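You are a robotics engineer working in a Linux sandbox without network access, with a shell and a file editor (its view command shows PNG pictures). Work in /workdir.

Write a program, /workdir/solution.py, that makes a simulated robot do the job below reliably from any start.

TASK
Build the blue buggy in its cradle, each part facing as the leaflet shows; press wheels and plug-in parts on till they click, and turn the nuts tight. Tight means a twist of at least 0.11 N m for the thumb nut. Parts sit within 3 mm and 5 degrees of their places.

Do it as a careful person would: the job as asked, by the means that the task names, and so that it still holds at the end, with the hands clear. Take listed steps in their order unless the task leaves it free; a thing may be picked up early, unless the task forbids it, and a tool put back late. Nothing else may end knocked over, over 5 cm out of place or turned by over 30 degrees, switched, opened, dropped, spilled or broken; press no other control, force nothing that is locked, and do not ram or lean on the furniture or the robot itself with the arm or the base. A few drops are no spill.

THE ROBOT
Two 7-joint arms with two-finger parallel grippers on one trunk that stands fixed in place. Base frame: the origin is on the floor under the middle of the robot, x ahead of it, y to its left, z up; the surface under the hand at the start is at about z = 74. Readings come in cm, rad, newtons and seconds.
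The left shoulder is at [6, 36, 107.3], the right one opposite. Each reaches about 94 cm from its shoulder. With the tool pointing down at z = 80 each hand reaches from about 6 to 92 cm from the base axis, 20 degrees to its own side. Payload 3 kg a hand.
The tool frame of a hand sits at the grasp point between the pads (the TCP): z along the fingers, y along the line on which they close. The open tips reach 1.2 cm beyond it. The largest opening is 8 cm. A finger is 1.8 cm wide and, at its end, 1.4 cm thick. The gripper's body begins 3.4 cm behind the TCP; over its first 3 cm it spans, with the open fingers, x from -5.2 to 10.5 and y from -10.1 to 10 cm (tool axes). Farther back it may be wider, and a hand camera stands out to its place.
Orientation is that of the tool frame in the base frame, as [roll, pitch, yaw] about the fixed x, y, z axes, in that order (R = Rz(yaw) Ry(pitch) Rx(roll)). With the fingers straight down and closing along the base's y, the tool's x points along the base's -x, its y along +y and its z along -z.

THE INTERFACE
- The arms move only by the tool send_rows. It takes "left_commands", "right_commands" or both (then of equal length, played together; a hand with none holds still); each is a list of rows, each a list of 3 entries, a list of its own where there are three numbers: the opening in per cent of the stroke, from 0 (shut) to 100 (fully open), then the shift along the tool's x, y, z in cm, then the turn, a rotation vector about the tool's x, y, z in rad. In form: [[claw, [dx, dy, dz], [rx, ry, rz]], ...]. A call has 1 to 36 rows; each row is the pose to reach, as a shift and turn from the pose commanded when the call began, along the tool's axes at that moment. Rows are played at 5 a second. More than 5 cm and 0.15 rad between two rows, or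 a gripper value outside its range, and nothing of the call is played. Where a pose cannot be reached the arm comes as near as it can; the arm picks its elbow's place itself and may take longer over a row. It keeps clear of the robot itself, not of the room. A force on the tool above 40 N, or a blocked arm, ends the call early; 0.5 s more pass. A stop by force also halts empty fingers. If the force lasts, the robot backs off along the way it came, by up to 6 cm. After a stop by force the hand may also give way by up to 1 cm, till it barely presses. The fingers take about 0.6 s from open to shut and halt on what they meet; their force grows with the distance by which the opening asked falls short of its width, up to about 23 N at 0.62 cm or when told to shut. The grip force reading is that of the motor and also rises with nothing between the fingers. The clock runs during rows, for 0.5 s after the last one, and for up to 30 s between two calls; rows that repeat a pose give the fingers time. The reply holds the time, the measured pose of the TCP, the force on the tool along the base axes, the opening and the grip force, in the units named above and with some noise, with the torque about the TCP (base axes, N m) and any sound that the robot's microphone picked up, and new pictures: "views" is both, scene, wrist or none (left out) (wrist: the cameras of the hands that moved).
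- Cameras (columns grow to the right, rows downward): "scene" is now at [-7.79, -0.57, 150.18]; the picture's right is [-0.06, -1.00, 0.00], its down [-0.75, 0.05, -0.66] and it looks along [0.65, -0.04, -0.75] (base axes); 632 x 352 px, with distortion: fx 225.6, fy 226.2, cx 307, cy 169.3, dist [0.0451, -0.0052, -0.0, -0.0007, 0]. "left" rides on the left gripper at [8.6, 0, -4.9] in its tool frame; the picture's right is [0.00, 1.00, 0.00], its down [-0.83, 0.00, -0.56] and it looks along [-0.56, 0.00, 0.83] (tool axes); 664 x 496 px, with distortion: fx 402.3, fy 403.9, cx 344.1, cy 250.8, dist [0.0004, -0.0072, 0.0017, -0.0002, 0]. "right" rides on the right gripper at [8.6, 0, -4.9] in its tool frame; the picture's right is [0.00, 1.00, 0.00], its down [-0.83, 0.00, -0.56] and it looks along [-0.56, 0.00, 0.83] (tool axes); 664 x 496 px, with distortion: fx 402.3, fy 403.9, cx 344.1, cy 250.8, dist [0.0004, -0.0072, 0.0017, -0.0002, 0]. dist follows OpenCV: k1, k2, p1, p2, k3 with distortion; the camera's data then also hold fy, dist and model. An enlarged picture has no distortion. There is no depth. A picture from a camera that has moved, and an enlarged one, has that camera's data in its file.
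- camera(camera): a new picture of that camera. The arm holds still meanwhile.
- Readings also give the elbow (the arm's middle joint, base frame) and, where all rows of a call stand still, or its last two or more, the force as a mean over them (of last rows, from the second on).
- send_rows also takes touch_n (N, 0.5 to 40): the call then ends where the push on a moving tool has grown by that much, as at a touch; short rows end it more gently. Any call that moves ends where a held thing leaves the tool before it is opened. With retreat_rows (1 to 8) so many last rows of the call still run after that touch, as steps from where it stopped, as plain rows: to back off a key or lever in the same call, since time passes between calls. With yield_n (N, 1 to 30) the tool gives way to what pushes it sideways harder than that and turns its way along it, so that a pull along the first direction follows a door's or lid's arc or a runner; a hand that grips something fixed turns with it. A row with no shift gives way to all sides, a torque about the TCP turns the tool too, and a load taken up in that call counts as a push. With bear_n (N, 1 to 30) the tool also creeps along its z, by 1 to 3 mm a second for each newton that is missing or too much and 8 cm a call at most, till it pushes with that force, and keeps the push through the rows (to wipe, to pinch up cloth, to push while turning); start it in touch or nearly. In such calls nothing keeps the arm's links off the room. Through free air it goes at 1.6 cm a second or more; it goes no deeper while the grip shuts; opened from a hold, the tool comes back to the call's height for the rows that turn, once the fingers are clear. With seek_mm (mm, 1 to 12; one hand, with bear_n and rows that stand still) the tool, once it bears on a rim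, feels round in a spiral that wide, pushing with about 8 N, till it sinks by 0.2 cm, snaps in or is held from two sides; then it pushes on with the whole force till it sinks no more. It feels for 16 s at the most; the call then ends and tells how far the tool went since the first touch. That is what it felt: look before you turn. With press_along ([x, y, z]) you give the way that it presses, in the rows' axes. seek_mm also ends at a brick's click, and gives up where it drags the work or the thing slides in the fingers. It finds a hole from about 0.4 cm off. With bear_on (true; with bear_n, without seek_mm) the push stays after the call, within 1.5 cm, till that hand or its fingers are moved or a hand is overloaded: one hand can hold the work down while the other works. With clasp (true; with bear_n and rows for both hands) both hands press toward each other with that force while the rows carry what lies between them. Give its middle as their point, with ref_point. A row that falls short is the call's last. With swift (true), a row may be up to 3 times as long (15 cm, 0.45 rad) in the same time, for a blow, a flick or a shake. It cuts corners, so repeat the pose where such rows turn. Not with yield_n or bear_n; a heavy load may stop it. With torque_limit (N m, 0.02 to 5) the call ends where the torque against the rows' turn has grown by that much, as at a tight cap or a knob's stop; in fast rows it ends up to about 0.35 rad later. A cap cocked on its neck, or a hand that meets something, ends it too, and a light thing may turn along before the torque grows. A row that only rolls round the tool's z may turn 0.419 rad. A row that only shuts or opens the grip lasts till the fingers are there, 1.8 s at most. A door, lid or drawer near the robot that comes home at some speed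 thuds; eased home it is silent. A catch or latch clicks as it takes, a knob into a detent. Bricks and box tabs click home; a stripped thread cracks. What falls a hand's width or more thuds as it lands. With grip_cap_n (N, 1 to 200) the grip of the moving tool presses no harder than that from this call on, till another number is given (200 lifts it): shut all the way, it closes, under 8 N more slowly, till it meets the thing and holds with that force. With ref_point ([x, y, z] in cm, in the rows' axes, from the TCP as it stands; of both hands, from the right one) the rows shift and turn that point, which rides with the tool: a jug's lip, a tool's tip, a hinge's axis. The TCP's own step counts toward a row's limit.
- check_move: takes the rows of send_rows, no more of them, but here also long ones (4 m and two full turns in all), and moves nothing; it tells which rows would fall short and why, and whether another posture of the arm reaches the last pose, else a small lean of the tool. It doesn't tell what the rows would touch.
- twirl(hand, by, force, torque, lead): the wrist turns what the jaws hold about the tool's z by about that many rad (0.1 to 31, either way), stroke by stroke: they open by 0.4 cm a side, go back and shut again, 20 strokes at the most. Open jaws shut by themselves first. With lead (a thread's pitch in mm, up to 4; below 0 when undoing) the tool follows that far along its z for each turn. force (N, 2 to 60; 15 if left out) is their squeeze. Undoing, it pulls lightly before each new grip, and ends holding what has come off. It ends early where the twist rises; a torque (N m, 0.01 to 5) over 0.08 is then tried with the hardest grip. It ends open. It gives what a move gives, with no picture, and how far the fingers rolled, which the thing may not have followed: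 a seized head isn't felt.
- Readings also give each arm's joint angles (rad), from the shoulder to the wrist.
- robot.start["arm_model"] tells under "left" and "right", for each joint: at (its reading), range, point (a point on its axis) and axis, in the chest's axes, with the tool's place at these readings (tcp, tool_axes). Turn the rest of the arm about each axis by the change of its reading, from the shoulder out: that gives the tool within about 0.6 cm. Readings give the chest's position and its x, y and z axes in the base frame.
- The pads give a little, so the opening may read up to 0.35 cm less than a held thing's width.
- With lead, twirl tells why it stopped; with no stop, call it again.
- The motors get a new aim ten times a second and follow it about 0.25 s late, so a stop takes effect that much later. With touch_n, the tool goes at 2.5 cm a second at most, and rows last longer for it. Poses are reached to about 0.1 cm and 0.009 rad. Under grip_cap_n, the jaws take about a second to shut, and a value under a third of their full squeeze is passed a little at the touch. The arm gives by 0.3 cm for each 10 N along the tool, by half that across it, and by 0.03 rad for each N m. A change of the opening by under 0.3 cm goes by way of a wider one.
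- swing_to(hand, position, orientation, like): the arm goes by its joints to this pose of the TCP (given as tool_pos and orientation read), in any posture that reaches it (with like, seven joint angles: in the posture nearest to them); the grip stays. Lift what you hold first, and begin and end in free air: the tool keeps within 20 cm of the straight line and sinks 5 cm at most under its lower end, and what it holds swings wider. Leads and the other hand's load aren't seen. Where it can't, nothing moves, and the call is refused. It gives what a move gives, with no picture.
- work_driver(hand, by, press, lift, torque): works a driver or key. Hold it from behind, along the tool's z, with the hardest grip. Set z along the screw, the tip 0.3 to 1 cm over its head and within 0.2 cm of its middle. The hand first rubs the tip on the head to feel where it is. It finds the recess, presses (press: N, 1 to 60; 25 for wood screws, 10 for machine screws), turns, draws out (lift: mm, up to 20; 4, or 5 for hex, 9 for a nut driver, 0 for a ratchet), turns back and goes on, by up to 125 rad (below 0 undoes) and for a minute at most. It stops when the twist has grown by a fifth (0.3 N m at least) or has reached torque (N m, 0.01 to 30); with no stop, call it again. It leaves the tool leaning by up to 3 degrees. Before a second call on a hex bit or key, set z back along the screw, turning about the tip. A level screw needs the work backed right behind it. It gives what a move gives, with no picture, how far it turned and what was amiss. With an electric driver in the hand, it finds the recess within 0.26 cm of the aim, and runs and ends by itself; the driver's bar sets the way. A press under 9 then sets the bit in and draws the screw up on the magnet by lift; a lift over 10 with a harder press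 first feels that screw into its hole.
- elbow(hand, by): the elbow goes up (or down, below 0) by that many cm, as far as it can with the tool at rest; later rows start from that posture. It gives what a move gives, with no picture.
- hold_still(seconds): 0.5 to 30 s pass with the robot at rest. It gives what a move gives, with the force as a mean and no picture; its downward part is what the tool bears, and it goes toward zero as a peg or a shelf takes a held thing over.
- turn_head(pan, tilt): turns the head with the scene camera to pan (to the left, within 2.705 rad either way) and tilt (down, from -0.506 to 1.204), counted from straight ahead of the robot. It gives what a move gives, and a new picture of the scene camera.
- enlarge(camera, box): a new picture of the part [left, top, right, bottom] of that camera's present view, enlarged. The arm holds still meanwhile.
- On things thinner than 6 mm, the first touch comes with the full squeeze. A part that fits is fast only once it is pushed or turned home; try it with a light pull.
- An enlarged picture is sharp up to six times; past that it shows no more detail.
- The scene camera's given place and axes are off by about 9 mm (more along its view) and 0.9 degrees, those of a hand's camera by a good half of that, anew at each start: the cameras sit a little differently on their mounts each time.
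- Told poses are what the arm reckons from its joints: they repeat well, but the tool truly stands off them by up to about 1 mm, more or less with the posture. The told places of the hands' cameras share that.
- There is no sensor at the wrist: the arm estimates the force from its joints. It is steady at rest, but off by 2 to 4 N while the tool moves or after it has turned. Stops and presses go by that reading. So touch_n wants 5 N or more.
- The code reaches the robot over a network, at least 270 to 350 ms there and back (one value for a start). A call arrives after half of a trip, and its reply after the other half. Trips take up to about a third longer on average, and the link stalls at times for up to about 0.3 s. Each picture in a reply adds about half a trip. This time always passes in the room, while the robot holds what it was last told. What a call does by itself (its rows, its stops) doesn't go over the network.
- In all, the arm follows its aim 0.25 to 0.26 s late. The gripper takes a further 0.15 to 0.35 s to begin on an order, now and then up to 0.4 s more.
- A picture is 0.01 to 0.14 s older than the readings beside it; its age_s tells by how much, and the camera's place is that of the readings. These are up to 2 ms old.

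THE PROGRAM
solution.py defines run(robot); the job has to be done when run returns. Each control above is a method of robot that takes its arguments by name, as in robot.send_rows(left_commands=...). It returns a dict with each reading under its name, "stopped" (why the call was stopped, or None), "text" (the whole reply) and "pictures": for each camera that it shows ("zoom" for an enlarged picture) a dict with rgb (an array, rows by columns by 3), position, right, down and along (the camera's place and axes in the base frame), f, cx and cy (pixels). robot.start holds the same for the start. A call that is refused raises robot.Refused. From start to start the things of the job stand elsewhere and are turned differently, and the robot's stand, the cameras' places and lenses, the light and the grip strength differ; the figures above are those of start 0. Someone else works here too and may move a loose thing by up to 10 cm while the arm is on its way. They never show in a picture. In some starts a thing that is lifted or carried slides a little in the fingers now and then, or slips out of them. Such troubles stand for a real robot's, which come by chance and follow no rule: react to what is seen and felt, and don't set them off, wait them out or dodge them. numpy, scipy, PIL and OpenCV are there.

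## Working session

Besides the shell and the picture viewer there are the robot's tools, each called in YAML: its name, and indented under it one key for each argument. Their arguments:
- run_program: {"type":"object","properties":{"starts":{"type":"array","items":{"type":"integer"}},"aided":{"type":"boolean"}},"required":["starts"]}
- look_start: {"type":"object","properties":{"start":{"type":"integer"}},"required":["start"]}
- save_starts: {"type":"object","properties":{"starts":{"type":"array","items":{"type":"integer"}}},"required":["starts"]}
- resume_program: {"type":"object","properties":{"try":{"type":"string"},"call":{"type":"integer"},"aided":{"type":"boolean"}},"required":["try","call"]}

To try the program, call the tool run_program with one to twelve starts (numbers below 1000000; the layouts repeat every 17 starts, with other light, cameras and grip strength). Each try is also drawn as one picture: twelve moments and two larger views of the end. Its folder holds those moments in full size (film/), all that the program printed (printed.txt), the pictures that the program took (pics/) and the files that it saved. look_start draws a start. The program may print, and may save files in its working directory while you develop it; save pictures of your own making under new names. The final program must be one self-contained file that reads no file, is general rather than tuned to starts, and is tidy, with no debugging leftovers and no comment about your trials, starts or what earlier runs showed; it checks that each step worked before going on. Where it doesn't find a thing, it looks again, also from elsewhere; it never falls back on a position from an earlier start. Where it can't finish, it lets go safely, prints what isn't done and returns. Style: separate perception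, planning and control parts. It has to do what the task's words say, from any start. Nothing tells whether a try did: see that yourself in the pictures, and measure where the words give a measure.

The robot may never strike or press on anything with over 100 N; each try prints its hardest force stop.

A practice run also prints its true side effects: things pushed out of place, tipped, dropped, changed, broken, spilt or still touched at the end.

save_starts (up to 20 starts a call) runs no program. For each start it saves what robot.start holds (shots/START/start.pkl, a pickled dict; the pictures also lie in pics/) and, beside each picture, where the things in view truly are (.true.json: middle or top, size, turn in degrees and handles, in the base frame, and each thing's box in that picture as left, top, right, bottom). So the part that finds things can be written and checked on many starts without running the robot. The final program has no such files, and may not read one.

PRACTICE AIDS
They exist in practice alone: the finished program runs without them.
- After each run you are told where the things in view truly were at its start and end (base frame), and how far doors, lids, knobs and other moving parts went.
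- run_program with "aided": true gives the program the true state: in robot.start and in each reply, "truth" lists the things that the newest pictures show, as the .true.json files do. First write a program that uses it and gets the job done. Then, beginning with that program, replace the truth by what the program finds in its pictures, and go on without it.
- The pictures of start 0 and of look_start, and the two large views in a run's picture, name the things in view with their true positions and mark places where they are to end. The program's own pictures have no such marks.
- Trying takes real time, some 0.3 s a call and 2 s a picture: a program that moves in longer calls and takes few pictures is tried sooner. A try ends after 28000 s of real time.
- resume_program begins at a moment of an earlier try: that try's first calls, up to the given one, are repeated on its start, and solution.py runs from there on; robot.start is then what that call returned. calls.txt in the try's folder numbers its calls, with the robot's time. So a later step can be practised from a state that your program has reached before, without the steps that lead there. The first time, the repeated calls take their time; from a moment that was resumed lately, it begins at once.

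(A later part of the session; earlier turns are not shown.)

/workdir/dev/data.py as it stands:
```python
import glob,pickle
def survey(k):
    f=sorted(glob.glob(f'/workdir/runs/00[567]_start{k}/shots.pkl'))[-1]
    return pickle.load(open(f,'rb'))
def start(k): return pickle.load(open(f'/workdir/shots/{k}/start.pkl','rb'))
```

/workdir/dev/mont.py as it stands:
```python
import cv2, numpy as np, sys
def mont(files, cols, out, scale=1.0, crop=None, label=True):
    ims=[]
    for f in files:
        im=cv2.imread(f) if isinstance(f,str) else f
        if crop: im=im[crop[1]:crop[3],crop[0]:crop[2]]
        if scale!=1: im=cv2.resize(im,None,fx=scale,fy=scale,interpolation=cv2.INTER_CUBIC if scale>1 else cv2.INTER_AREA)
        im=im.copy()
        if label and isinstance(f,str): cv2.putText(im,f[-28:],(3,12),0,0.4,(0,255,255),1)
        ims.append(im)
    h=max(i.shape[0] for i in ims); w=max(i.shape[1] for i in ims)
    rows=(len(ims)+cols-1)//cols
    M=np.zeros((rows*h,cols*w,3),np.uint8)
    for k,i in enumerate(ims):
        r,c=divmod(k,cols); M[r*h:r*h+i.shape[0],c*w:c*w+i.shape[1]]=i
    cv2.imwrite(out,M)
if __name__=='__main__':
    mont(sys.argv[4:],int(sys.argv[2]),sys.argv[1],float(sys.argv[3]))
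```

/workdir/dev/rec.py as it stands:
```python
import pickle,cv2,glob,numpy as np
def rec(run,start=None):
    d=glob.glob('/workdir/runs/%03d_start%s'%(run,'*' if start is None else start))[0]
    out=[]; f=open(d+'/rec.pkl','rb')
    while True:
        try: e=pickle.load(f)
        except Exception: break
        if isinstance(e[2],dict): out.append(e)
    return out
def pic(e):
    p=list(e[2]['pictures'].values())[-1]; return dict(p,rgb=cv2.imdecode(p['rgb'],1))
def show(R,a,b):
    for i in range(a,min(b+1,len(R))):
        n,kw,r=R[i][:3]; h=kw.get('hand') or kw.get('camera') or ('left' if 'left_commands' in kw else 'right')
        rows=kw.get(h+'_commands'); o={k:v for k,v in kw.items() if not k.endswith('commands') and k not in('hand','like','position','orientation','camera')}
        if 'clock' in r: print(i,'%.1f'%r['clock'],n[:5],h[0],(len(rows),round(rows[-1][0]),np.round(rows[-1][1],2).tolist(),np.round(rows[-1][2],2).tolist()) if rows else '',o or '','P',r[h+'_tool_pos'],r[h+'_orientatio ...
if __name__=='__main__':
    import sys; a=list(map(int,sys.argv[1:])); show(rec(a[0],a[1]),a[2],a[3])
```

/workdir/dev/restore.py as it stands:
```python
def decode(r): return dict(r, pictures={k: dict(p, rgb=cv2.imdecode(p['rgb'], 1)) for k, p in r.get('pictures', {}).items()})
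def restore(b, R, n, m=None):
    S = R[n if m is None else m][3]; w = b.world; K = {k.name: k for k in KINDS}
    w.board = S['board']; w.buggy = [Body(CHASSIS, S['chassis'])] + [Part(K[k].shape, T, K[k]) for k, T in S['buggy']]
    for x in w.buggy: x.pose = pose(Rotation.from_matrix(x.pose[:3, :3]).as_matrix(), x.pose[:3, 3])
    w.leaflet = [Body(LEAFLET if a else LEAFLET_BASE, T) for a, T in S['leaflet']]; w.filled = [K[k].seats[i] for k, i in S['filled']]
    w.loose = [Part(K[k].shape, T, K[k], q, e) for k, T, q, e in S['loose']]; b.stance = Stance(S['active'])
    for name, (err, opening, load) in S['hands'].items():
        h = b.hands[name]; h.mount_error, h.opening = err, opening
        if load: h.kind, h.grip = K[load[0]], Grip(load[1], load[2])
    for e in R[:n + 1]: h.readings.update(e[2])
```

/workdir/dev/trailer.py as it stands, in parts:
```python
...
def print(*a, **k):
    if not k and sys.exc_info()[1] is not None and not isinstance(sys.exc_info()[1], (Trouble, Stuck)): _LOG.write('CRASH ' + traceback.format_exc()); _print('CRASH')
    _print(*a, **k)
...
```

```bash
cd /workdir && for d in runs/046_* runs/045_*; do echo == $d; grep -iv "^$" $d/printed.txt | cut -c1-260 | head -24; done; diff <(sed -n '2290,$p' runs/046_start217/solution.py) /dev/null | grep -n "twirl" 
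```

```text
== runs/046_start202
loosened -65
twirl 0.11 -22 fingers rolled: 1.396 strokes: 2 stopped: the twist at the wrist rose to the torque asked for
twirl 0.16 -3 fingers rolled: 2.007 strokes: 2
twirl 0.22 -16 fingers rolled: 2.007 strokes: 3
loosened -95
cap 3 angle -9  ['']
cap 6 angle -9  ['']
cap 12 angle -7  ['']
cap 18 angle -6  ['']
cap 24 angle -3  | grip 25 gap 1.90 first 0.10 then [0.04 0.06 0.07 0.04 0.03 0.04] mean 0.048 sd 0.01 | grip 24 gap 1.91 first 0.07 then [0.01 0.04 0.03 0.02 0.05 0.02] mean 0.025 sd 0.01 ['']
cap 32 angle 6  ['']
cap 200 angle 29  | grip 44 gap 1.78 first 0.28 then [0.17 0.13 0.18 0.17 0.11 0.06] mean 0.137 sd 0.03 | grip 44 gap 1.80 first 0.46 then [0.26 0.19 0.19 0.15 0.16 0.11] mean 0.177 sd 0.01 ['']
push 12 [0.35 0.33 0.24 0.12 0.1  0.1  0.1  0.1  0.09] [ 1.8  4.1  5.   5.5  8.1 10.4 13.7 13.4 15.9]
push 24 [-0.3] [1.9]
== runs/046_start217
loosened -52
twirl 0.11 -26 fingers rolled: 0.384 strokes: 2 stopped: the twist at the wrist rose to the torque asked for
twirl 0.16 -22 fingers rolled: 2.007 strokes: 2
twirl 0.22 -22 fingers rolled: 2.007 strokes: 2
Setback: the left hand fell 0.2 cm short (None).
loosened -8
twirl 0.11 -7 fingers rolled: 2.007 strokes: 3
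twirl 0.16 -7 fingers rolled: 2.007 strokes: 3
twirl 0.22 -7 fingers rolled: 2.007 strokes: 2
Setback: the right hand fell 0.1 cm short (None).
Setback: the nut does not go home.
Setback: the nut does not go home.
Setback: no hand can get at the nut.
Setback: the buggy is not where it was.
Setback: the right hand fell 2.6 cm short (stopped in row 2 (right hand): the force on the tool passed its limit at 40 N (the readings are from after the stop); the commanded pose is now the measured one).
Setback: the right hand fell 4.1 cm short (stopped in row 2 (right hand): the force on the tool passed its limit at 40 N (the readings are from after the stop); the commanded pose is now the measured one).
Setback: the right hand fell 2.0 cm short (None).
Setback: the right hand fell 2.0 cm short (stopped in row 2 (right hand): the force on the tool passed its limit at 54 N (the readings are from after the stop); the commanded pose is now the measured one).
Setback: the nut slipped in the fingers.
Setback: the strip does not lie as it did.
Stopped: the buggy has left its cradle.
Not fitted: 4 x nut, 2 x wheel, 1 x computer, 1 x driver, 1 x sensor, 2 x strip.
== runs/045_start202
Setback: the fingers closed to 0.0 cm on the motor.
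yaw -128 scan twist [ 0.   -0.04  0.18  0.02  0.04  0.17  0.05  0.06] gap [1.87 1.81 1.81 1.86 1.9  1.92 1.92 1.91] grip 22.3 yaw -129
loosened -72 -78:-0.02 -80:0.02 -76:0.03 -81:-0.07 -86:0.08 -90:-0.10 -96:0.00 -102:0.06 -107:0.04 -112:0.02 -117:0.03 -122:0.06 -123:0.04 -124:0.15
== runs/045_start212
yaw 21 scan twist [ 0.21  0.12  0.19  0.14 -0.17  0.05  0.11 -0.11] gap [1.83 1.86 1.89 1.92 1.89 1.89 1.83 1.8 ] grip 22.8 yaw 18
loosened 79 74:-0.04 68:0.00 63:0.01 57:-0.07 52:-0.09 47:0.14 41:0.23 36:0.07 30:0.13 28:0.24 27:0.10 27:-0.05 27:0.03 27:0.07
== runs/045_start216
Setback: the deck slipped in the fingers.
yaw -110 scan twist [ 0.04  0.07  0.09 -0.03 -0.1  -0.06 -0.03  0.04] gap [1.86 1.9  1.94 1.94 1.9  1.9  1.82 1.82] grip 21.5 yaw -112
loosened -55 -60:-0.01 -66:0.08 -71:0.03 -75:0.01 -79:0.13 -85:0.16 -90:0.11 -96:0.07 -101:0.07 -101:0.07 -102:0.25 -102:0.08 -102:-0.01 -102:0.04
== runs/045_start217
yaw -168 scan twist [-0.04  0.02  0.09  0.07  0.    0.19 -0.03  0.05] gap [1.85 1.79 1.82 1.87 1.9  1.9  1.9  1.9 ] grip 22.9 yaw -169
loosened -145 -149:0.08 -154:-0.02 -159:0.14 -163:0.16 -163:0.15 -164:0.11 -164:0.08 -164:0.10 -164:-0.02 -164:-0.02 -164:-0.06 -165:0.08 -166:0.12 -166:0.12
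48:<             if r['stopped'] or heard or name == 'twirl': _say('   ', name, str(r['stopped']).replace('the force on the tool changed by as much as was asked', 'TOUCH').split(';')[0], *heard, 'F', r.get(h + '_force'), r.get('fingers rolled', ''))
```

```bash
cd /workdir && cat > dev/t60.py <<'E'
exec(open('/workdir/dev/lib.py').read())
for k in map(int,sys.argv[2:]):
    R=rec(int(sys.argv[1]),k); H={}
    for n in range(len(R)):
        T=R[n][2].get('truth',[]) if isinstance(R[n][2],dict) else []
        deck=[t for t in T if t['name']=='upper deck']
        if not deck: continue
        for t in T:
            if t['name']=='thumb nut' and abs(t['centre'][2]-83.2)<0.06:
                key=tuple(np.sign(np.array(t['centre'][:2])-deck[0]['centre'][:2]).astype(int).tolist())
                a=round((t['yaw']-deck[0]['yaw'])%360)
                h=H.setdefault(key,[])
                if not h or h[-1][2]!=a: h.append([round(R[n][2]['clock']),0,a])
                h[-1][1]=round(R[n][2]['clock'])
    print(k)
    for key,h in H.items():
        a=np.array([x[2] for x in h]); a=(a-a[-1]+180)%360-180
        print('  ',key,'from',h[0][0],'to',h[-1][1],'s; angle rel. to end:',a[:12].tolist(),'range',a.min(),a.max())
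E
python dev/t60.py 43 205 209 213 214 215 216 217 218 223 2>&1 | tail -50
```

```text
Traceback (most recent call last):
  File "/workdir/dev/t60.py", line 14, in <module>
    h[-1][1]=round(R[n][2]['clock'])
                   ~~~~~~~^^^^^^^^^
KeyError: 'clock'
```

```bash
cd /workdir && sed -i "s/round(R\[n\]\[2\]\['clock'\])/n/g; s/'s; angle/'(calls); angle/" dev/t60.py && python dev/t60.py 43 205 209 213 214 215 216 217 218 223 2>&1 | tail -50
```

```text
205
   (1, 1) from 183 to 495 (calls); angle rel. to end: [53, 1, 0, 1, 0, 1, 0, 1, 0, 1, 0] range 0 53
   (1, -1) from 215 to 495 (calls); angle rel. to end: [-69, 19, 1, 0, 1, 0, 1, 0, 1, 0, 1, 0] range -69 19
   (-1, -1) from 249 to 495 (calls); angle rel. to end: [76, 1, 0, 1, 0, 1, 0, 1, 0, 1, 0] range 0 76
   (-1, 1) from 283 to 495 (calls); angle rel. to end: [-58, 32, 1, 0] range -58 32
209
   (1, 1) from 261 to 537 (calls); angle rel. to end: [49, -1, 0, -1, 0, -1, 0, -1, 0, -1, 0, -1] range -1 49
   (1, -1) from 296 to 537 (calls); angle rel. to end: [-43, 46, 0, -1, 0, -1, 0, -1, 0, -1, 0, -1] range -43 46
   (-1, -1) from 329 to 537 (calls); angle rel. to end: [-51, 40, 1, 0, -1, 0] range -51 40
   (-1, 1) from 382 to 537 (calls); angle rel. to end: [-43, 48, 0, -1, 0] range -43 48
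213
   (1, 1) from 250 to 587 (calls); angle rel. to end: [58, 1, 0, 1, 0, 1, 0, 1, 0, 1, 0, 1] range 0 58
   (1, -1) from 284 to 587 (calls); angle rel. to end: [53, 1, 0, 1, 0, 1, 0, 1, 0, 1, 0, 1] range 0 53
   (-1, -1) from 340 to 587 (calls); angle rel. to end: [-48, 42, 1, 0, 1, 0, 1, 0] range -48 42
   (-1, 1) from 394 to 587 (calls); angle rel. to end: [-46, 43, 1, 0] range -46 43
214
   (1, 1) from 249 to 500 (calls); angle rel. to end: [-64, 27, 1, 0, 1, 0, 1, 0, 1, 0, 1, 0] range -64 27
   (1, -1) from 283 to 500 (calls); angle rel. to end: [51, 1, 0, 1, 0, 1, 0] range 0 51
   (-1, -1) from 315 to 500 (calls); angle rel. to end: [-52, 38, 1, 0, 1, 0, 1, 0, 1, 0, 1, 0] range -52 38
   (-1, 1) from 348 to 500 (calls); angle rel. to end: [-48, 41, 1, 0, 1, 0] range -48 41
215
   (1, 1) from 199 to 449 (calls); angle rel. to end: [-51, 41, 0, -1, 0, -1, 0, -1, 0, -1, 0] range -51 41
   (-1, -1) from 233 to 449 (calls); angle rel. to end: [64, 0, -1, 0, -1, 0, -1, 0, -1, 0, -1, 0] range -1 64
   (1, -1) from 266 to 449 (calls); angle rel. to end: [-46, 43, 1, 0, 1, 0, 1, 0, 1, 0, 1, 0] range -46 43
   (-1, 1) from 301 to 449 (calls); angle rel. to end: [-52, 37, 1, 0, 1, 0, 1, 0, 1, 0] range -52 37
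216
   (-1, -1) from 260 to 507 (calls); angle rel. to end: [-54, 36, 0, -1, 0, -1, 0, -1, 0] range -54 36
   (1, 1) from 293 to 507 (calls); angle rel. to end: [-43, 47, 0, -1, 0] range -43 47
   (-1, 1) from 328 to 507 (calls); angle rel. to end: [52, 0, -1, 0, -1, 0, -1, 0, -1, 0] range -1 52
   (1, -1) from 360 to 507 (calls); angle rel. to end: [-48, 41, 0, -1, 0] range -48 41
217
   (1, 1) from 183 to 464 (calls); angle rel. to end: [60, 1, 0, 1, 0, 1, 0, 1, 0] range 0 60
   (1, -1) from 219 to 464 (calls); angle rel. to end: [62, 1, 0, 1, 0, 1, 0, 1, 0, 1, 0] range 0 62
   (-1, 1) from 251 to 464 (calls); angle rel. to end: [-56, 31, 1, 0, 1, 0, 1, 0, 1, 0] range -56 31
   (-1, -1) from 305 to 464 (calls); angle rel. to end: [-43, 46, 1, 0, 1, 0, 1, 0] range -43 46
218
   (1, -1) from 204 to 474 (calls); angle rel. to end: [-59, 29, 1, 2, 1, 0, 1, 0, 1, 0, 1, 0] range -59 29
   (-1, -1) from 238 to 474 (calls); angle rel. to end: [60, 2, 1, 0] range 0 60
   (1, 1) from 271 to 474 (calls); angle rel. to end: [-59, 29, 0] range -59 29
   (-1, 1) from 322 to 474 (calls); angle rel. to end: [-48, 43, 0, 1, 0] range -48 43
223
   (1, 1) from 185 to 521 (calls); angle rel. to end: [126, 0, 1, 0] range 0 126
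   (1, -1) from 221 to 521 (calls); angle rel. to end: [42, 1, 0, 1, 0, 1, 0, 1, 0, 1, 0] range 0 42
   (-1, -1) from 255 to 521 (calls); angle rel. to end: [152, 1, 0, 1, 0, 1, 0] range 0 152
   (-1, 1) from 315 to 521 (calls); angle rel. to end: [155, 0] range 0 155
```

run_program:
  starts: [341,343,344,345,349,350,353,342,347,356]

```text
start 341: the program ran to its end; ended at 1231 s after 460 calls; force stops 0; side effects: none; picture: runs/048_start341/film.png
truly, at the start (base frame, cm): drive motor middle [36.6, 19.4, 76.9], turned 5.0 degrees; drive motor middle [36.6, -7.4, 76.9], turned 175.0 degrees; buggy battery middle [29.6, 29.9, 77.4], turned -105.0 degrees; deck spacer middle [54.5, 17.1, 77.7], turned 63.0 degrees; deck spacer middle [41.1, 14.4, 77.7], turned 11.0 degrees; deck spacer middle [62.6, 38.9, 75.9], turned -91.0 degrees; deck spacer middle [57.7, 30.0, 77.7], turned -70.0 degrees; upper deck middle [50.0, -9.0, 77.4], turned -90.0 degrees; drive wheel middle [50.6, 24.2, 76.5], turned 2.0 degrees; drive wheel middle [35.1, -21.0, 76.5], turned 98.0 degrees; thumb nut middle [58.6, 44.4, 74.6], turned -143.0 degrees; thumb nut middle [57.8, 16.6, 76.4], turned 165.0 degrees; thumb nut middle [38.7, 28.3, 76.4], turned -128.0 degrees; thumb nut middle [54.3, 38.7, 76.4], turned 165.0 degrees; computer board middle [25.0, -12.9, 76.1], turned 20.0 degrees; driver board middle [35.7, -31.5, 75.1], turned 159.0 degrees
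truly, at the end (base frame, cm): deck spacer middle [48.9, 2.5, 80.3], turned 106.0 degrees; upper deck middle [43.1, 6.1, 82.2], turned -89.0 degrees; drive wheel middle [40.3, 0.4, 79.5], turned 1.0 degrees; drive wheel middle [40.2, 11.6, 79.5], turned 1.0 degrees; thumb nut middle [48.9, 2.5, 83.2], turned 136.0 degrees; thumb nut middle [48.8, 9.7, 83.2], turned 116.0 degrees; thumb nut middle [37.2, 9.5, 83.2], turned -156.0 degrees; thumb nut middle [37.3, 2.3, 83.2], turned 73.0 degrees; computer board middle [44.1, 6.1, 84.1], turned -89.0 degrees; driver board middle [43.7, 6.1, 85.7], turned -89.0 degrees; range finder middle [37.2, 6.0, 84.0], turned -90.0 degrees; light bar middle [43.1, 1.9, 83.4], turned 91.0 degrees; light bar middle [43.1, 10.2, 83.4], turned 90.0 degrees
Setback: the motor slipped in the fingers.
Setback: the deck slipped in the fingers.
Setback: the nut does not lie as it did.
The buggy is built.

start 343: the program ran to its end; ended at 1221 s after 461 calls; force stops 0; side effects: none; picture: runs/048_start343/film.png
truly, at the start (base frame, cm): drive motor middle [36.6, 9.4, 76.9], turned 5.0 degrees; drive motor middle [36.6, -17.3, 76.9], turned 175.0 degrees; buggy battery middle [56.0, 16.5, 77.4], turned -141.0 degrees; deck spacer middle [27.3, 17.9, 75.9], turned -33.0 degrees; deck spacer middle [62.3, 20.9, 75.9], turned -125.0 degrees; deck spacer middle [54.8, 32.0, 75.9], turned 144.0 degrees; deck spacer middle [58.4, -9.7, 77.7], turned -27.0 degrees; upper deck middle [38.3, -37.1, 77.4], turned -178.0 degrees; drive wheel middle [40.3, 31.1, 75.6], turned 70.0 degrees; drive wheel middle [48.7, -15.9, 76.5], turned -123.0 degrees; thumb nut middle [48.3, 16.5, 76.4], turned -29.0 degrees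; thumb nut middle [32.5, 31.8, 74.6], turned 74.0 degrees; thumb nut middle [47.5, 20.8, 76.4], turned -164.0 degrees; thumb nut middle [65.7, 25.1, 74.6], turned -150.0 degrees; computer board middle [43.7, -23.7, 76.8], turned -82.0 degrees; driver board middle [62.5, -33.5, 75.1], turned -174.0 degrees
truly, at the end (base frame, cm): drive motor middle [42.4, 0.2, 79.5], turned 80.0 degrees; drive motor middle [42.3, -8.0, 79.5], turned 98.0 degrees; deck spacer middle [37.3, -0.2, 80.3], turned -131.0 degrees; deck spacer middle [48.8, -7.6, 80.3], turned 103.0 degrees; deck spacer middle [48.9, -0.4, 80.3], turned -12.0 degrees; upper deck middle [43.1, -3.9, 82.2], turned -91.0 degrees; drive wheel middle [40.4, 1.8, 79.5], turned -2.0 degrees; drive wheel middle [40.2, -9.5, 79.5], turned -1.0 degrees; thumb nut middle [37.3, -0.2, 83.2], turned -60.0 degrees; thumb nut middle [37.2, -7.4, 83.2], turned -15.0 degrees; thumb nut middle [48.9, -0.4, 83.2], turned 119.0 degrees; thumb nut middle [48.8, -7.6, 83.2], turned 138.0 degrees; computer board middle [44.1, -3.9, 84.1], turned -91.0 degrees; driver board middle [43.7, -3.9, 85.7], turned -91.0 degrees; range finder middle [37.2, -3.8, 84.0], turned -91.0 degrees; light bar middle [43.2, 0.3, 83.4], turned 89.0 degrees
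Setback: the strip does not lie as it did.
The buggy is built.

start 344: the program ran to its end; ended at 1315 s after 506 calls; force stops 0; side effects: none; picture: runs/048_start344/film.png
truly, at the start (base frame, cm): drive motor middle [36.6, 14.4, 76.9], turned 5.0 degrees; drive motor middle [36.6, -12.4, 76.9], turned 175.0 degrees; buggy battery middle [65.5, 32.6, 75.6], turned 99.0 degrees; deck spacer middle [44.2, 19.3, 77.7], turned 180.0 degrees; deck spacer middle [56.9, 9.1, 77.7], turned 113.0 degrees; deck spacer middle [51.9, 1.0, 77.7], turned 10.0 degrees; deck spacer middle [39.4, 38.1, 75.9], turned 117.0 degrees; upper deck middle [50.0, -14.0, 77.4], turned -90.0 degrees; drive wheel middle [52.0, 41.4, 74.7], turned -126.0 degrees; drive wheel middle [28.1, -27.7, 76.5], turned 159.0 degrees; thumb nut middle [28.7, 33.8, 76.4], turned -4.0 degrees; thumb nut middle [51.1, 32.7, 76.4], turned 48.0 degrees; thumb nut middle [28.3, 30.2, 76.4], turned -18.0 degrees; thumb nut middle [60.9, 39.5, 74.6], turned 161.0 degrees; computer board middle [48.4, -33.9, 76.5], turned 29.0 degrees; driver board middle [31.5, -5.9, 76.9], turned 70.0 degrees
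truly, at the end (base frame, cm): drive motor middle [42.4, 5.2, 79.5], turned 81.0 degrees; deck spacer middle [48.7, -2.6, 80.3], turned 160.0 degrees; deck spacer middle [37.3, 4.8, 80.3], turned -27.0 degrees; deck spacer middle [48.9, 4.6, 80.3], turned 34.0 degrees; upper deck middle [43.0, 1.1, 82.2], turned -91.0 degrees; drive wheel middle [40.1, -4.4, 79.5], turned -1.0 degrees; drive wheel middle [40.3, 6.7, 79.5], turned -1.0 degrees; thumb nut middle [37.3, 4.8, 83.2], turned -144.0 degrees; thumb nut middle [37.1, -2.4, 83.2], turned -37.0 degrees; thumb nut middle [48.9, 4.6, 83.2], turned -68.0 degrees; thumb nut middle [48.7, -2.6, 83.2], turned 67.0 degrees; computer board middle [44.0, 1.1, 84.1], turned -91.0 degrees; driver board middle [43.6, 1.1, 85.7], turned -91.0 degrees; range finder middle [37.1, 1.2, 84.0], turned -91.0 degrees; light bar middle [43.1, 5.3, 83.4], turned 89.0 degrees; light bar middle [43.0, -3.1, 83.4], turned -91.0 degrees
Setback: the computer slipped in the fingers.
Setback: the strip does not lie as it did.
The buggy is built.

start 345: the program ran to its end; ended at 1254 s after 483 calls; force stops 0; side effects: none; picture: runs/048_start345/film.png
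truly, at the start (base frame, cm): drive motor middle [36.6, 19.4, 76.9], turned 5.0 degrees; drive motor middle [36.6, -7.3, 76.9], turned 175.0 degrees; buggy battery middle [47.2, 17.6, 77.4], turned 25.0 degrees; deck spacer middle [31.6, 6.0, 77.7], turned 165.0 degrees; deck spacer middle [48.6, 25.7, 77.7], turned 148.0 degrees; deck spacer middle [50.4, 38.7, 77.7], turned 82.0 degrees; deck spacer middle [56.8, 13.6, 77.7], turned 6.0 degrees; upper deck middle [51.2, -7.4, 77.4], turned 94.0 degrees; drive wheel middle [33.2, 42.2, 75.3], turned -179.0 degrees; drive wheel middle [29.2, -23.7, 76.5], turned -174.0 degrees; thumb nut middle [29.3, 29.6, 76.4], turned -1.0 degrees; thumb nut middle [41.1, 34.4, 76.4], turned 160.0 degrees; thumb nut middle [47.1, 46.8, 74.6], turned 148.0 degrees; thumb nut middle [26.4, 11.7, 74.6], turned 157.0 degrees; computer board middle [42.6, -23.2, 76.8], turned 10.0 degrees; driver board middle [56.3, 7.5, 76.9], turned 130.0 degrees
truly, at the end (base frame, cm): upper deck middle [42.9, 6.0, 82.2], turned -91.0 degrees; drive wheel middle [40.1, 0.4, 79.5], turned -1.0 degrees; drive wheel middle [40.3, 11.6, 79.5], turned 179.0 degrees; thumb nut middle [37.2, 9.7, 83.2], turned -15.0 degrees; thumb nut middle [37.1, 2.5, 83.2], turned 128.0 degrees; thumb nut middle [48.8, 9.6, 83.2], turned 61.0 degrees; thumb nut middle [48.7, 2.4, 83.2], turned 161.0 degrees; computer board middle [43.9, 6.0, 84.1], turned -90.0 degrees; driver board middle [43.5, 6.0, 85.7], turned -90.0 degrees; range finder middle [37.0, 6.0, 84.0], turned -91.0 degrees; light bar middle [43.0, 10.2, 83.4], turned 89.0 degrees; light bar middle [42.9, 1.8, 83.4], turned 89.0 degrees
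Setback: the strip does not lie as it did.
The buggy is built.

start 349: the program ran to its end; ended at 1946 s after 730 calls; force stops 0; side effects: none; picture: runs/048_start349/film.png
truly, at the start (base frame, cm): drive motor middle [51.6, 24.3, 76.9], turned 5.0 degrees; drive motor middle [51.6, -2.4, 76.9], turned 175.0 degrees; buggy battery middle [59.8, 37.1, 77.4], turned -50.0 degrees; deck spacer middle [48.8, 15.6, 77.7], turned 148.0 degrees; deck spacer middle [62.3, 47.0, 74.6], turned 180.0 degrees; deck spacer middle [49.5, 28.0, 77.7], turned 111.0 degrees; deck spacer middle [64.8, 29.0, 77.7], turned -42.0 degrees; upper deck middle [64.8, -9.3, 77.4], turned -26.0 degrees; drive wheel middle [57.0, 48.4, 74.7], turned -83.0 degrees; drive wheel middle [45.4, -13.2, 76.5], turned -148.0 degrees; thumb nut middle [80.2, 35.9, 74.6], turned 131.0 degrees; thumb nut middle [49.2, 33.2, 76.4], turned -145.0 degrees; thumb nut middle [65.9, 44.4, 76.4], turned -109.0 degrees; thumb nut middle [69.0, 8.5, 76.4], turned 34.0 degrees; computer board middle [58.0, -28.0, 75.0], turned 152.0 degrees; driver board middle [44.2, 2.0, 76.9], turned -27.0 degrees
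truly, at the end (base frame, cm): drive motor middle [60.4, 13.2, 79.7], turned 141.0 degrees; drive motor middle [59.2, 5.0, 79.9], turned -38.0 degrees; buggy battery middle [60.5, 9.1, 80.4], turned -98.0 degrees; deck spacer middle [55.2, 13.3, 80.4], turned -29.0 degrees; deck spacer middle [54.3, 6.2, 80.5], turned 104.0 degrees; deck spacer middle [65.8, 4.7, 80.9], turned 81.0 degrees; deck spacer middle [66.7, 11.8, 80.8], turned -28.0 degrees; upper deck middle [61.3, -13.2, 77.4], turned -60.0 degrees; drive wheel middle [63.5, 25.9, 76.5], turned 32.0 degrees; drive wheel middle [45.4, -13.2, 76.5], turned -148.0 degrees; thumb nut middle [80.2, 35.9, 74.6], turned 131.0 degrees; thumb nut middle [69.8, 15.3, 76.4], turned 25.0 degrees; computer board middle [58.0, -28.0, 75.0], turned 152.0 degrees; driver board middle [52.7, -18.0, 76.9], turned -58.0 degrees; range finder middle [78.1, -15.6, 74.8], turned 147.0 degrees; light bar middle [47.3, 9.5, 76.6], turned -20.0 degrees
Setback: the wheel slipped in the fingers.
Setback: the wheel slipped in the fingers.
Setback: the buggy is not where it was.
Setback: the deck does not go home.
Setback: the deck does not go home.
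Setback: the deck does not go home.
Setback: the deck slipped in the fingers.
Setback: the deck does not go home.
Setback: the deck does not go home.
Setback: the deck does not go home.
Setback: the deck slipped in the fingers.
Setback: the deck does not go home.
Setback: the deck does not go home.
Setback: the deck does not go home.
Stopped: the deck takes too many tries.
Not fitted: 1 x deck, 4 x nut, 2 x wheel, 1 x computer, 1 x driver, 1 x sensor, 2 x strip.

start 350: the program ran to its end; ended at 1355 s after 492 calls; force stops 0; side effects: none; picture: runs/048_start350/film.png
truly, at the start (base frame, cm): drive motor middle [46.6, 24.4, 76.9], turned 5.0 degrees; drive motor middle [46.6, -2.4, 76.9], turned 175.0 degrees; buggy battery middle [58.1, 49.4, 75.2], turned 114.0 degrees; deck spacer middle [36.4, 19.4, 75.9], turned -169.0 degrees; deck spacer middle [36.1, 30.9, 74.6], turned 95.0 degrees; deck spacer middle [46.1, 37.4, 77.7], turned -14.0 degrees; deck spacer middle [56.4, 32.1, 77.7], turned -161.0 degrees; upper deck middle [64.8, -10.7, 77.4], turned 177.0 degrees; drive wheel middle [61.3, 25.1, 76.5], turned 94.0 degrees; drive wheel middle [36.8, 4.3, 75.5], turned 162.0 degrees; thumb nut middle [65.6, 15.6, 76.4], turned 48.0 degrees; thumb nut middle [48.6, 42.2, 76.4], turned 113.0 degrees; thumb nut middle [64.4, 48.6, 74.6], turned -111.0 degrees; thumb nut middle [39.7, 38.9, 76.4], turned -152.0 degrees; computer board middle [66.3, 6.2, 76.8], turned 103.0 degrees; driver board middle [59.4, -26.3, 75.1], turned -49.0 degrees
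truly, at the end (base frame, cm): drive motor middle [52.2, 7.0, 79.5], turned 97.0 degrees; deck spacer middle [58.7, 7.4, 80.3], turned -45.0 degrees; upper deck middle [53.0, 11.1, 82.2], turned -91.0 degrees; drive wheel middle [50.0, 5.6, 79.5], turned 179.0 degrees; drive wheel middle [50.4, 16.7, 79.5], turned 178.0 degrees; thumb nut middle [58.7, 7.4, 83.2], turned 98.0 degrees; thumb nut middle [47.1, 7.6, 83.2], turned 25.0 degrees; thumb nut middle [58.9, 14.5, 83.2], turned 145.0 degrees; thumb nut middle [47.3, 14.8, 83.2], turned 91.0 degrees; computer board middle [54.0, 11.1, 84.1], turned -91.0 degrees; driver board middle [53.6, 11.1, 85.7], turned -91.0 degrees; range finder middle [47.0, 11.2, 84.0], turned -91.0 degrees; light bar middle [53.1, 15.3, 83.4], turned 89.0 degrees; light bar middle [52.9, 6.9, 83.4], turned 89.0 degrees
Setback: the motor does not lie as it did.
Setback: the nut slipped in the fingers.
The buggy is built.

start 353: the program ran to its end; ended at 1232 s after 466 calls; force stops 0; side effects: none; picture: runs/048_start353/film.png
truly, at the start (base frame, cm): drive motor middle [36.6, 4.4, 76.9], turned 5.0 degrees; drive motor middle [36.6, -22.3, 76.9], turned 175.0 degrees; buggy battery middle [36.5, 27.8, 76.8], turned 1.0 degrees; deck spacer middle [54.5, 22.8, 77.7], turned 77.0 degrees; deck spacer middle [39.7, 9.6, 77.7], turned 162.0 degrees; deck spacer middle [39.4, 16.0, 77.7], turned 12.0 degrees; deck spacer middle [54.0, -13.5, 77.7], turned 167.0 degrees; upper deck middle [42.5, -33.8, 77.4], turned 149.0 degrees; drive wheel middle [59.8, 23.5, 76.5], turned 87.0 degrees; drive wheel middle [28.2, -35.6, 76.5], turned -2.0 degrees; thumb nut middle [45.6, 28.2, 74.6], turned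 64.0 degrees; thumb nut middle [26.1, 18.9, 74.6], turned -95.0 degrees; thumb nut middle [26.2, 5.8, 74.6], turned 160.0 degrees; thumb nut middle [26.1, -5.7, 74.6], turned -92.0 degrees; computer board middle [42.0, -47.2, 75.0], turned -90.0 degrees; driver board middle [60.1, -36.9, 76.9], turned -128.0 degrees
truly, at the end (base frame, cm): drive motor middle [42.1, -13.0, 79.5], turned 97.0 degrees; deck spacer middle [48.6, -12.7, 80.3], turned 49.0 degrees; deck spacer middle [37.1, -12.3, 80.3], turned 73.0 degrees; upper deck middle [43.0, -8.9, 82.2], turned -92.0 degrees; drive wheel middle [40.4, -3.2, 79.5], turned -2.0 degrees; drive wheel middle [40.0, -14.4, 79.5], turned -2.0 degrees; thumb nut middle [37.3, -5.1, 83.2], turned 24.0 degrees; thumb nut middle [37.1, -12.3, 83.2], turned 101.0 degrees; thumb nut middle [48.7, -12.7, 83.2], turned 143.0 degrees; thumb nut middle [48.9, -5.5, 83.2], turned 179.0 degrees; computer board middle [44.0, -8.9, 84.1], turned -91.0 degrees; driver board middle [43.6, -8.9, 85.7], turned -91.0 degrees; range finder middle [37.0, -8.7, 84.0], turned -92.0 degrees; light bar middle [43.1, -4.7, 83.4], turned -92.0 degrees; light bar middle [42.9, -13.1, 83.4], turned 88.0 degrees
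The buggy is built.

start 342: the program ran to its end; ended at 1633 s after 648 calls; force stops 0; side effects: none; picture: runs/048_start342/film.png
truly, at the start (base frame, cm): drive motor middle [36.6, 19.4, 76.9], turned 5.0 degrees; drive motor middle [36.6, -7.4, 76.9], turned 175.0 degrees; buggy battery middle [65.3, 35.1, 75.6], turned 116.0 degrees; deck spacer middle [52.4, 33.8, 77.7], turned -56.0 degrees; deck spacer middle [38.2, 23.3, 77.7], turned -70.0 degrees; deck spacer middle [53.1, 13.4, 77.7], turned 69.0 degrees; deck spacer middle [39.0, 26.5, 77.7], turned 101.0 degrees; upper deck middle [50.0, -9.0, 77.4], turned -90.0 degrees; drive wheel middle [30.7, 12.7, 76.5], turned 106.0 degrees; drive wheel middle [30.7, 0.8, 76.5], turned -144.0 degrees; thumb nut middle [32.5, 25.6, 76.4], turned -137.0 degrees; thumb nut middle [35.9, 42.5, 74.6], turned 141.0 degrees; thumb nut middle [56.0, 43.9, 74.6], turned -43.0 degrees; thumb nut middle [24.9, 30.3, 74.6], turned -66.0 degrees; computer board middle [50.4, -19.8, 76.8], turned 16.0 degrees; driver board middle [55.1, -29.8, 75.6], turned -174.0 degrees
truly, at the end (base frame, cm): upper deck middle [42.9, 6.0, 82.2], turned -90.0 degrees; drive wheel middle [40.1, 0.5, 79.5], turned 180.0 degrees; drive wheel middle [40.2, 11.7, 79.5], turned 179.0 degrees; thumb nut middle [48.7, 2.4, 83.2], turned 151.0 degrees; thumb nut middle [37.1, 2.5, 83.2], turned -25.0 degrees; thumb nut middle [48.7, 9.6, 83.2], turned -128.0 degrees; thumb nut middle [37.1, 9.7, 83.2], turned -100.0 degrees; computer board middle [43.9, 6.0, 84.3], turned -90.0 degrees; driver board middle [43.5, 6.0, 85.8], turned -90.0 degrees; range finder middle [36.9, 6.1, 84.0], turned -89.0 degrees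; light bar middle [42.9, 10.2, 83.4], turned -90.0 degrees; light bar middle [42.9, 1.8, 83.4], turned 90.0 degrees
Setback: the fingers closed to 0.0 cm on the nut.
Setback: the nut has slid out of the other hand's reach.
Setback: the left arm has no free way.
Setback: the strip does not go home.
Setback: something popped loose.
The buggy is built.

start 347: the program ran to its end; ended at 1237 s after 446 calls; force stops 0; side effects: none; picture: runs/048_start347/film.png
truly, at the start (base frame, cm): drive motor middle [41.6, 19.4, 76.9], turned 5.0 degrees; drive motor middle [41.6, -7.4, 76.9], turned 175.0 degrees; buggy battery middle [35.7, 41.8, 77.0], turned 16.0 degrees; deck spacer middle [45.2, 15.0, 77.7], turned -158.0 degrees; deck spacer middle [36.8, 10.2, 77.7], turned -123.0 degrees; deck spacer middle [40.2, 33.1, 77.7], turned 125.0 degrees; deck spacer middle [52.4, 34.0, 77.7], turned -15.0 degrees; upper deck middle [57.3, -6.2, 77.4], turned 89.0 degrees; drive wheel middle [60.2, 39.4, 76.5], turned -93.0 degrees; drive wheel middle [63.2, -20.9, 76.5], turned 151.0 degrees; thumb nut middle [47.7, 42.3, 74.6], turned 161.0 degrees; thumb nut middle [61.7, 3.5, 76.4], turned 2.0 degrees; thumb nut middle [66.2, 44.8, 74.6], turned -174.0 degrees; thumb nut middle [34.4, 22.8, 76.4], turned 27.0 degrees; computer board middle [60.1, -30.5, 76.1], turned 83.0 degrees; driver board middle [50.4, -34.6, 75.1], turned 77.0 degrees
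truly, at the end (base frame, cm): drive motor middle [47.4, 10.3, 79.5], turned 81.0 degrees; deck spacer middle [53.7, 2.4, 80.3], turned -118.0 degrees; deck spacer middle [42.3, 9.8, 80.3], turned -117.0 degrees; deck spacer middle [53.9, 9.7, 80.3], turned 3.0 degrees; upper deck middle [48.0, 6.2, 82.2], turned -91.0 degrees; drive wheel middle [45.1, 0.6, 79.5], turned 178.0 degrees; drive wheel middle [45.3, 11.8, 79.5], turned -1.0 degrees; thumb nut middle [42.1, 2.6, 83.2], turned -3.0 degrees; thumb nut middle [53.7, 2.4, 83.2], turned 98.0 degrees; thumb nut middle [53.9, 9.6, 83.2], turned 109.0 degrees; thumb nut middle [42.3, 9.8, 83.2], turned -17.0 degrees; computer board middle [49.0, 6.2, 84.1], turned -91.0 degrees; driver board middle [48.6, 6.2, 85.7], turned -91.0 degrees; range finder middle [42.1, 6.3, 84.0], turned -91.0 degrees; light bar middle [48.0, 2.0, 83.4], turned -91.0 degrees; light bar middle [48.1, 10.4, 83.4], turned 89.0 degrees
The buggy is built.

start 356: the program ran to its end; ended at 1521 s after 553 calls; force stops 0; side effects: none; picture: runs/048_start356/film.png
truly, at the start (base frame, cm): drive motor middle [41.6, 19.4, 76.9], turned 5.0 degrees; drive motor middle [41.6, -7.4, 76.9], turned 175.0 degrees; buggy battery middle [34.2, 5.5, 77.4], turned -49.0 degrees; deck spacer middle [34.1, 28.9, 77.7], turned 140.0 degrees; deck spacer middle [45.7, 33.9, 77.7], turned -90.0 degrees; deck spacer middle [31.2, 36.8, 74.6], turned -134.0 degrees; deck spacer middle [32.0, 20.4, 75.9], turned -10.0 degrees; upper deck middle [55.0, -9.0, 77.4], turned -90.0 degrees; drive wheel middle [36.8, 44.1, 74.7], turned 40.0 degrees; drive wheel middle [31.5, -16.2, 75.5], turned -66.0 degrees; thumb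 nut middle [69.1, 36.5, 74.6], turned -20.0 degrees; thumb nut middle [55.7, 15.5, 76.4], turned 52.0 degrees; thumb nut middle [69.5, 41.3, 74.6], turned 126.0 degrees; thumb nut middle [61.9, 43.6, 74.6], turned -41.0 degrees; computer board middle [51.5, -29.3, 75.9], turned -83.0 degrees; driver board middle [59.1, 9.0, 76.9], turned -177.0 degrees
truly, at the end (base frame, cm): deck spacer middle [42.1, 2.4, 80.3], turned 14.0 degrees; deck spacer middle [42.1, 9.6, 80.3], turned -66.0 degrees; deck spacer middle [53.7, 2.3, 80.3], turned -5.0 degrees; upper deck middle [47.9, 5.9, 82.2], turned -90.0 degrees; drive wheel middle [45.2, 11.6, 79.5], turned 178.0 degrees; drive wheel middle [45.1, 0.4, 79.5], turned 0.0 degrees; thumb nut middle [53.8, 9.5, 83.2], turned -88.0 degrees; thumb nut middle [42.2, 9.6, 83.2], turned 118.0 degrees; thumb nut middle [53.7, 2.3, 83.2], turned 56.0 degrees; thumb nut middle [42.1, 2.4, 83.2], turned -166.0 degrees; computer board middle [48.9, 5.9, 84.1], turned -91.0 degrees; driver board middle [48.5, 5.9, 85.7], turned -90.0 degrees; range finder middle [42.0, 6.0, 84.0], turned -91.0 degrees; light bar middle [47.9, 1.7, 83.4], turned 90.0 degrees; light bar middle [47.9, 10.1, 83.4], turned -90.0 degrees
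Setback: the deck slipped in the fingers.
Setback: the strip does not lie as it did.
The buggy is built.
```

```bash
cd /workdir; cat dev/mont.py; for k in 349 342; do ls runs/048_start$k/pics/*.png | xargs -n1 basename | tr '\n' ' '; echo; ls runs/048_start$k/film; done; cat runs/048_start349/pics/$(ls runs/048_start349/pics | grep json | sed -n 30p) | head -40
```

```text
import cv2, numpy as np, sys
def mont(files, cols, out, scale=1.0, crop=None, label=True):
    ims=[]
    for f in files:
        im=cv2.imread(f) if isinstance(f,str) else f
        if crop: im=im[crop[1]:crop[3],crop[0]:crop[2]]
        if scale!=1: im=cv2.resize(im,None,fx=scale,fy=scale,interpolation=cv2.INTER_CUBIC if scale>1 else cv2.INTER_AREA)
        im=im.copy()
        if label and isinstance(f,str): cv2.putText(im,f[-28:],(3,12),0,0.4,(0,255,255),1)
        ims.append(im)
    h=max(i.shape[0] for i in ims); w=max(i.shape[1] for i in ims)
    rows=(len(ims)+cols-1)//cols
    M=np.zeros((rows*h,cols*w,3),np.uint8)
    for k,i in enumerate(ims):
        r,c=divmod(k,cols); M[r*h:r*h+i.shape[0],c*w:c*w+i.shape[1]]=i
    cv2.imwrite(out,M)
if __name__=='__main__':
    mont(sys.argv[4:],int(sys.argv[2]),sys.argv[1],float(sys.argv[3]))
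000_left.png 000_right.png 000_scene.png 003_left.png 006_left.png 009_left.png 011_left.png 014_left.png 016_left.png 019_left.png 023_right.png 025_right.png 028_right.png 030_right.png 033_right.png 035_right.png 038_right.png 042_right.png 048_right.png 051_right.png 058_right.png 064_left.png 070_left.png 073_left.png 078_left.png 082_left.png 088_left.png 090_left.png 095_left.png 099_zoom.png 101_zoom.png 105_left.png 111_left.png 113_left.png 119_left.png 123_left.png 129_left.png 131_left.png 136_left.png 141_left.png 146_left.png 149_left.png 153_left.png 159_right.png 166_right.png 174_left.png 185_left.png 187_left.png 189_left.png 192_left.png 194_left.png 196_left.png 198_zoom.png 200_zoom.png 204_left.png 210_left.png 222_right.png 224_right.png 229_right.png 233_right.png 241_left.png 243_left.png 245_left.png 247_left.png 249_left.png 252_left.png 255_left.png 260_left.png 262_left.png 264_left.png 270_left.png 274_left.png 279_left.png 281_left.png 286_left.png 290_left.png 295_left.png 297_left.png 306_left.png 312_left.png 314_left.png 316_left.png 318_left.png 320_left.png 323_left.png 325_zoom.png 327_zoom.png 330_left.png 336_left.png 338_left.png 343_left.png 347_left.png 351_left.png 358_left.png 365_left.png 367_left.png 369_left.png 371_left.png 373_left.png 375_left.png 377_zoom.png 379_zoom.png 383_left.png 388_left.png 390_left.png 394_left.png 396_left.png 401_left.png 403_left.png 408_left.png 410_left.png 418_left.png 424_left.png 427_left.png 429_left.png 431_left.png 433_left.png 435_left.png 437_zoom.png 439_zoom.png 442_left.png 447_left.png 449_left.png 454_left.png 456_left.png 460_left.png 462_left.png 467_left.png 469_left.png 476_left.png 482_left.png 484_left.png 486_left.png 489_left.png 491_left.png 493_left.png 495_zoom.png 497_zoom.png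 500_left.png 505_left.png 507_left.png 512_left.png 514_left.png 518_left.png 520_left.png 524_left.png 526_left.png 534_left.png 540_left.png 542_left.png 544_left.png 546_left.png 548_left.png 550_left.png 552_zoom.png 554_zoom.png 558_right.png 565_right.png 567_right.png 571_right.png 573_right.png 577_right.png 579_right.png 584_right.png 586_right.png 593_right.png 599_right.png 601_right.png 603_right.png 605_right.png 607_right.png 609_right.png 611_zoom.png 613_zoom.png 617_right.png 625_right.png 627_right.png 629_right.png 631_right.png 633_right.png 635_right.png 638_right.png 643_right.png 645_right.png 650_right.png 652_right.png 656_right.png 658_right.png 662_right.png 664_right.png 673_right.png 679_right.png 681_right.png 683_right.png 685_right.png 687_right.png 689_right.png 691_zoom.png 693_zoom.png 696_right.png 702_right.png 704_right.png 709_right.png 711_right.png 715_right.png 719_right.png 721_right.png 729_right.png 735_right.png 737_right.png 739_right.png 741_right.png 743_right.png 746_right.png 748_zoom.png 750_zoom.png 753_right.png 759_right.png 761_right.png 765_right.png 767_right.png 771_right.png 773_right.png 778_right.png 780_right.png 787_right.png 
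00_0s.png
01_37s.png
02_115s.png
03_173s.png
04_290s.png
05_428s.png
06_670s.png
07_925s.png
08_1158s.png
09_1380s.png
10_1713s.png
11_1946s.png
000_left.png 000_right.png 000_scene.png 004_left.png 006_left.png 009_left.png 011_left.png 014_left.png 016_left.png 019_left.png 023_right.png 025_right.png 028_right.png 030_right.png 033_right.png 035_right.png 038_right.png 045_left.png 052_left.png 054_left.png 059_left.png 067_right.png 073_right.png 075_right.png 080_right.png 087_left.png 094_left.png 097_left.png 101_left.png 106_left.png 112_left.png 114_left.png 119_left.png 123_left.png 129_left.png 131_left.png 136_left.png 141_left.png 147_left.png 149_left.png 154_left.png 158_left.png 164_left.png 166_left.png 171_left.png 175_left.png 181_left.png 183_left.png 187_left.png 191_zoom.png 193_zoom.png 196_left.png 202_left.png 204_left.png 207_left.png 231_left.png 236_right.png 243_right.png 245_right.png 247_right.png 250_right.png 256_right.png 258_right.png 261_right.png 284_right.png 288_left.png 294_left.png 296_left.png 299_left.png 322_left.png 327_left.png 336_left.png 343_zoom.png 345_zoom.png 348_left.png 354_left.png 359_left.png 366_left.png 368_left.png 370_left.png 372_left.png 374_left.png 376_left.png 378_zoom.png 380_zoom.png 383_left.png 390_left.png 399_right.png 401_right.png 404_right.png 426_right.png 432_left.png 439_left.png 441_left.png 445_left.png 449_left.png 455_left.png 462_zoom.png 464_zoom.png 467_left.png 473_left.png 475_left.png 479_left.png 484_right.png 491_right.png 493_right.png 497_right.png 500_zoom.png 502_zoom.png 505_right.png 510_right.png 512_right.png 518_right.png 522_right.png 527_right.png 529_right.png 533_right.png 539_zoom.png 541_zoom.png 544_left.png 550_left.png 552_left.png 557_left.png 561_left.png 563_left.png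 565_left.png 567_zoom.png 569_zoom.png 572_left.png 578_left.png 584_zoom.png 586_zoom.png 592_right.png 598_right.png 604_zoom.png 606_zoom.png 609_right.png 615_right.png 617_right.png 619_right.png 624_right.png 628_right.png 632_right.png 640_right.png 646_right.png 648_right.png 650_right.png 652_right.png 655_right.png 657_right.png 659_zoom.png 661_zoom.png 666_left.png 671_left.png 673_left.png 677_left.png 686_left.png 696_left.png 706_right.png 
00_0s.png
01_38s.png
02_119s.png
03_174s.png
04_250s.png
05_350s.png
06_570s.png
07_803s.png
08_997s.png
09_1166s.png
10_1446s.png
11_1633s.png
{"position": [47.43, 46.94, 92.17], "right": [-0.0008, 1.0, 0.0001], "down": [0.7683, 0.0005, 0.64], "along": [0.64, 0.0006, -0.7684], "f": 1121.2, "cx": 326.6, "cy": 245.9, "age_s": 0.04}
```

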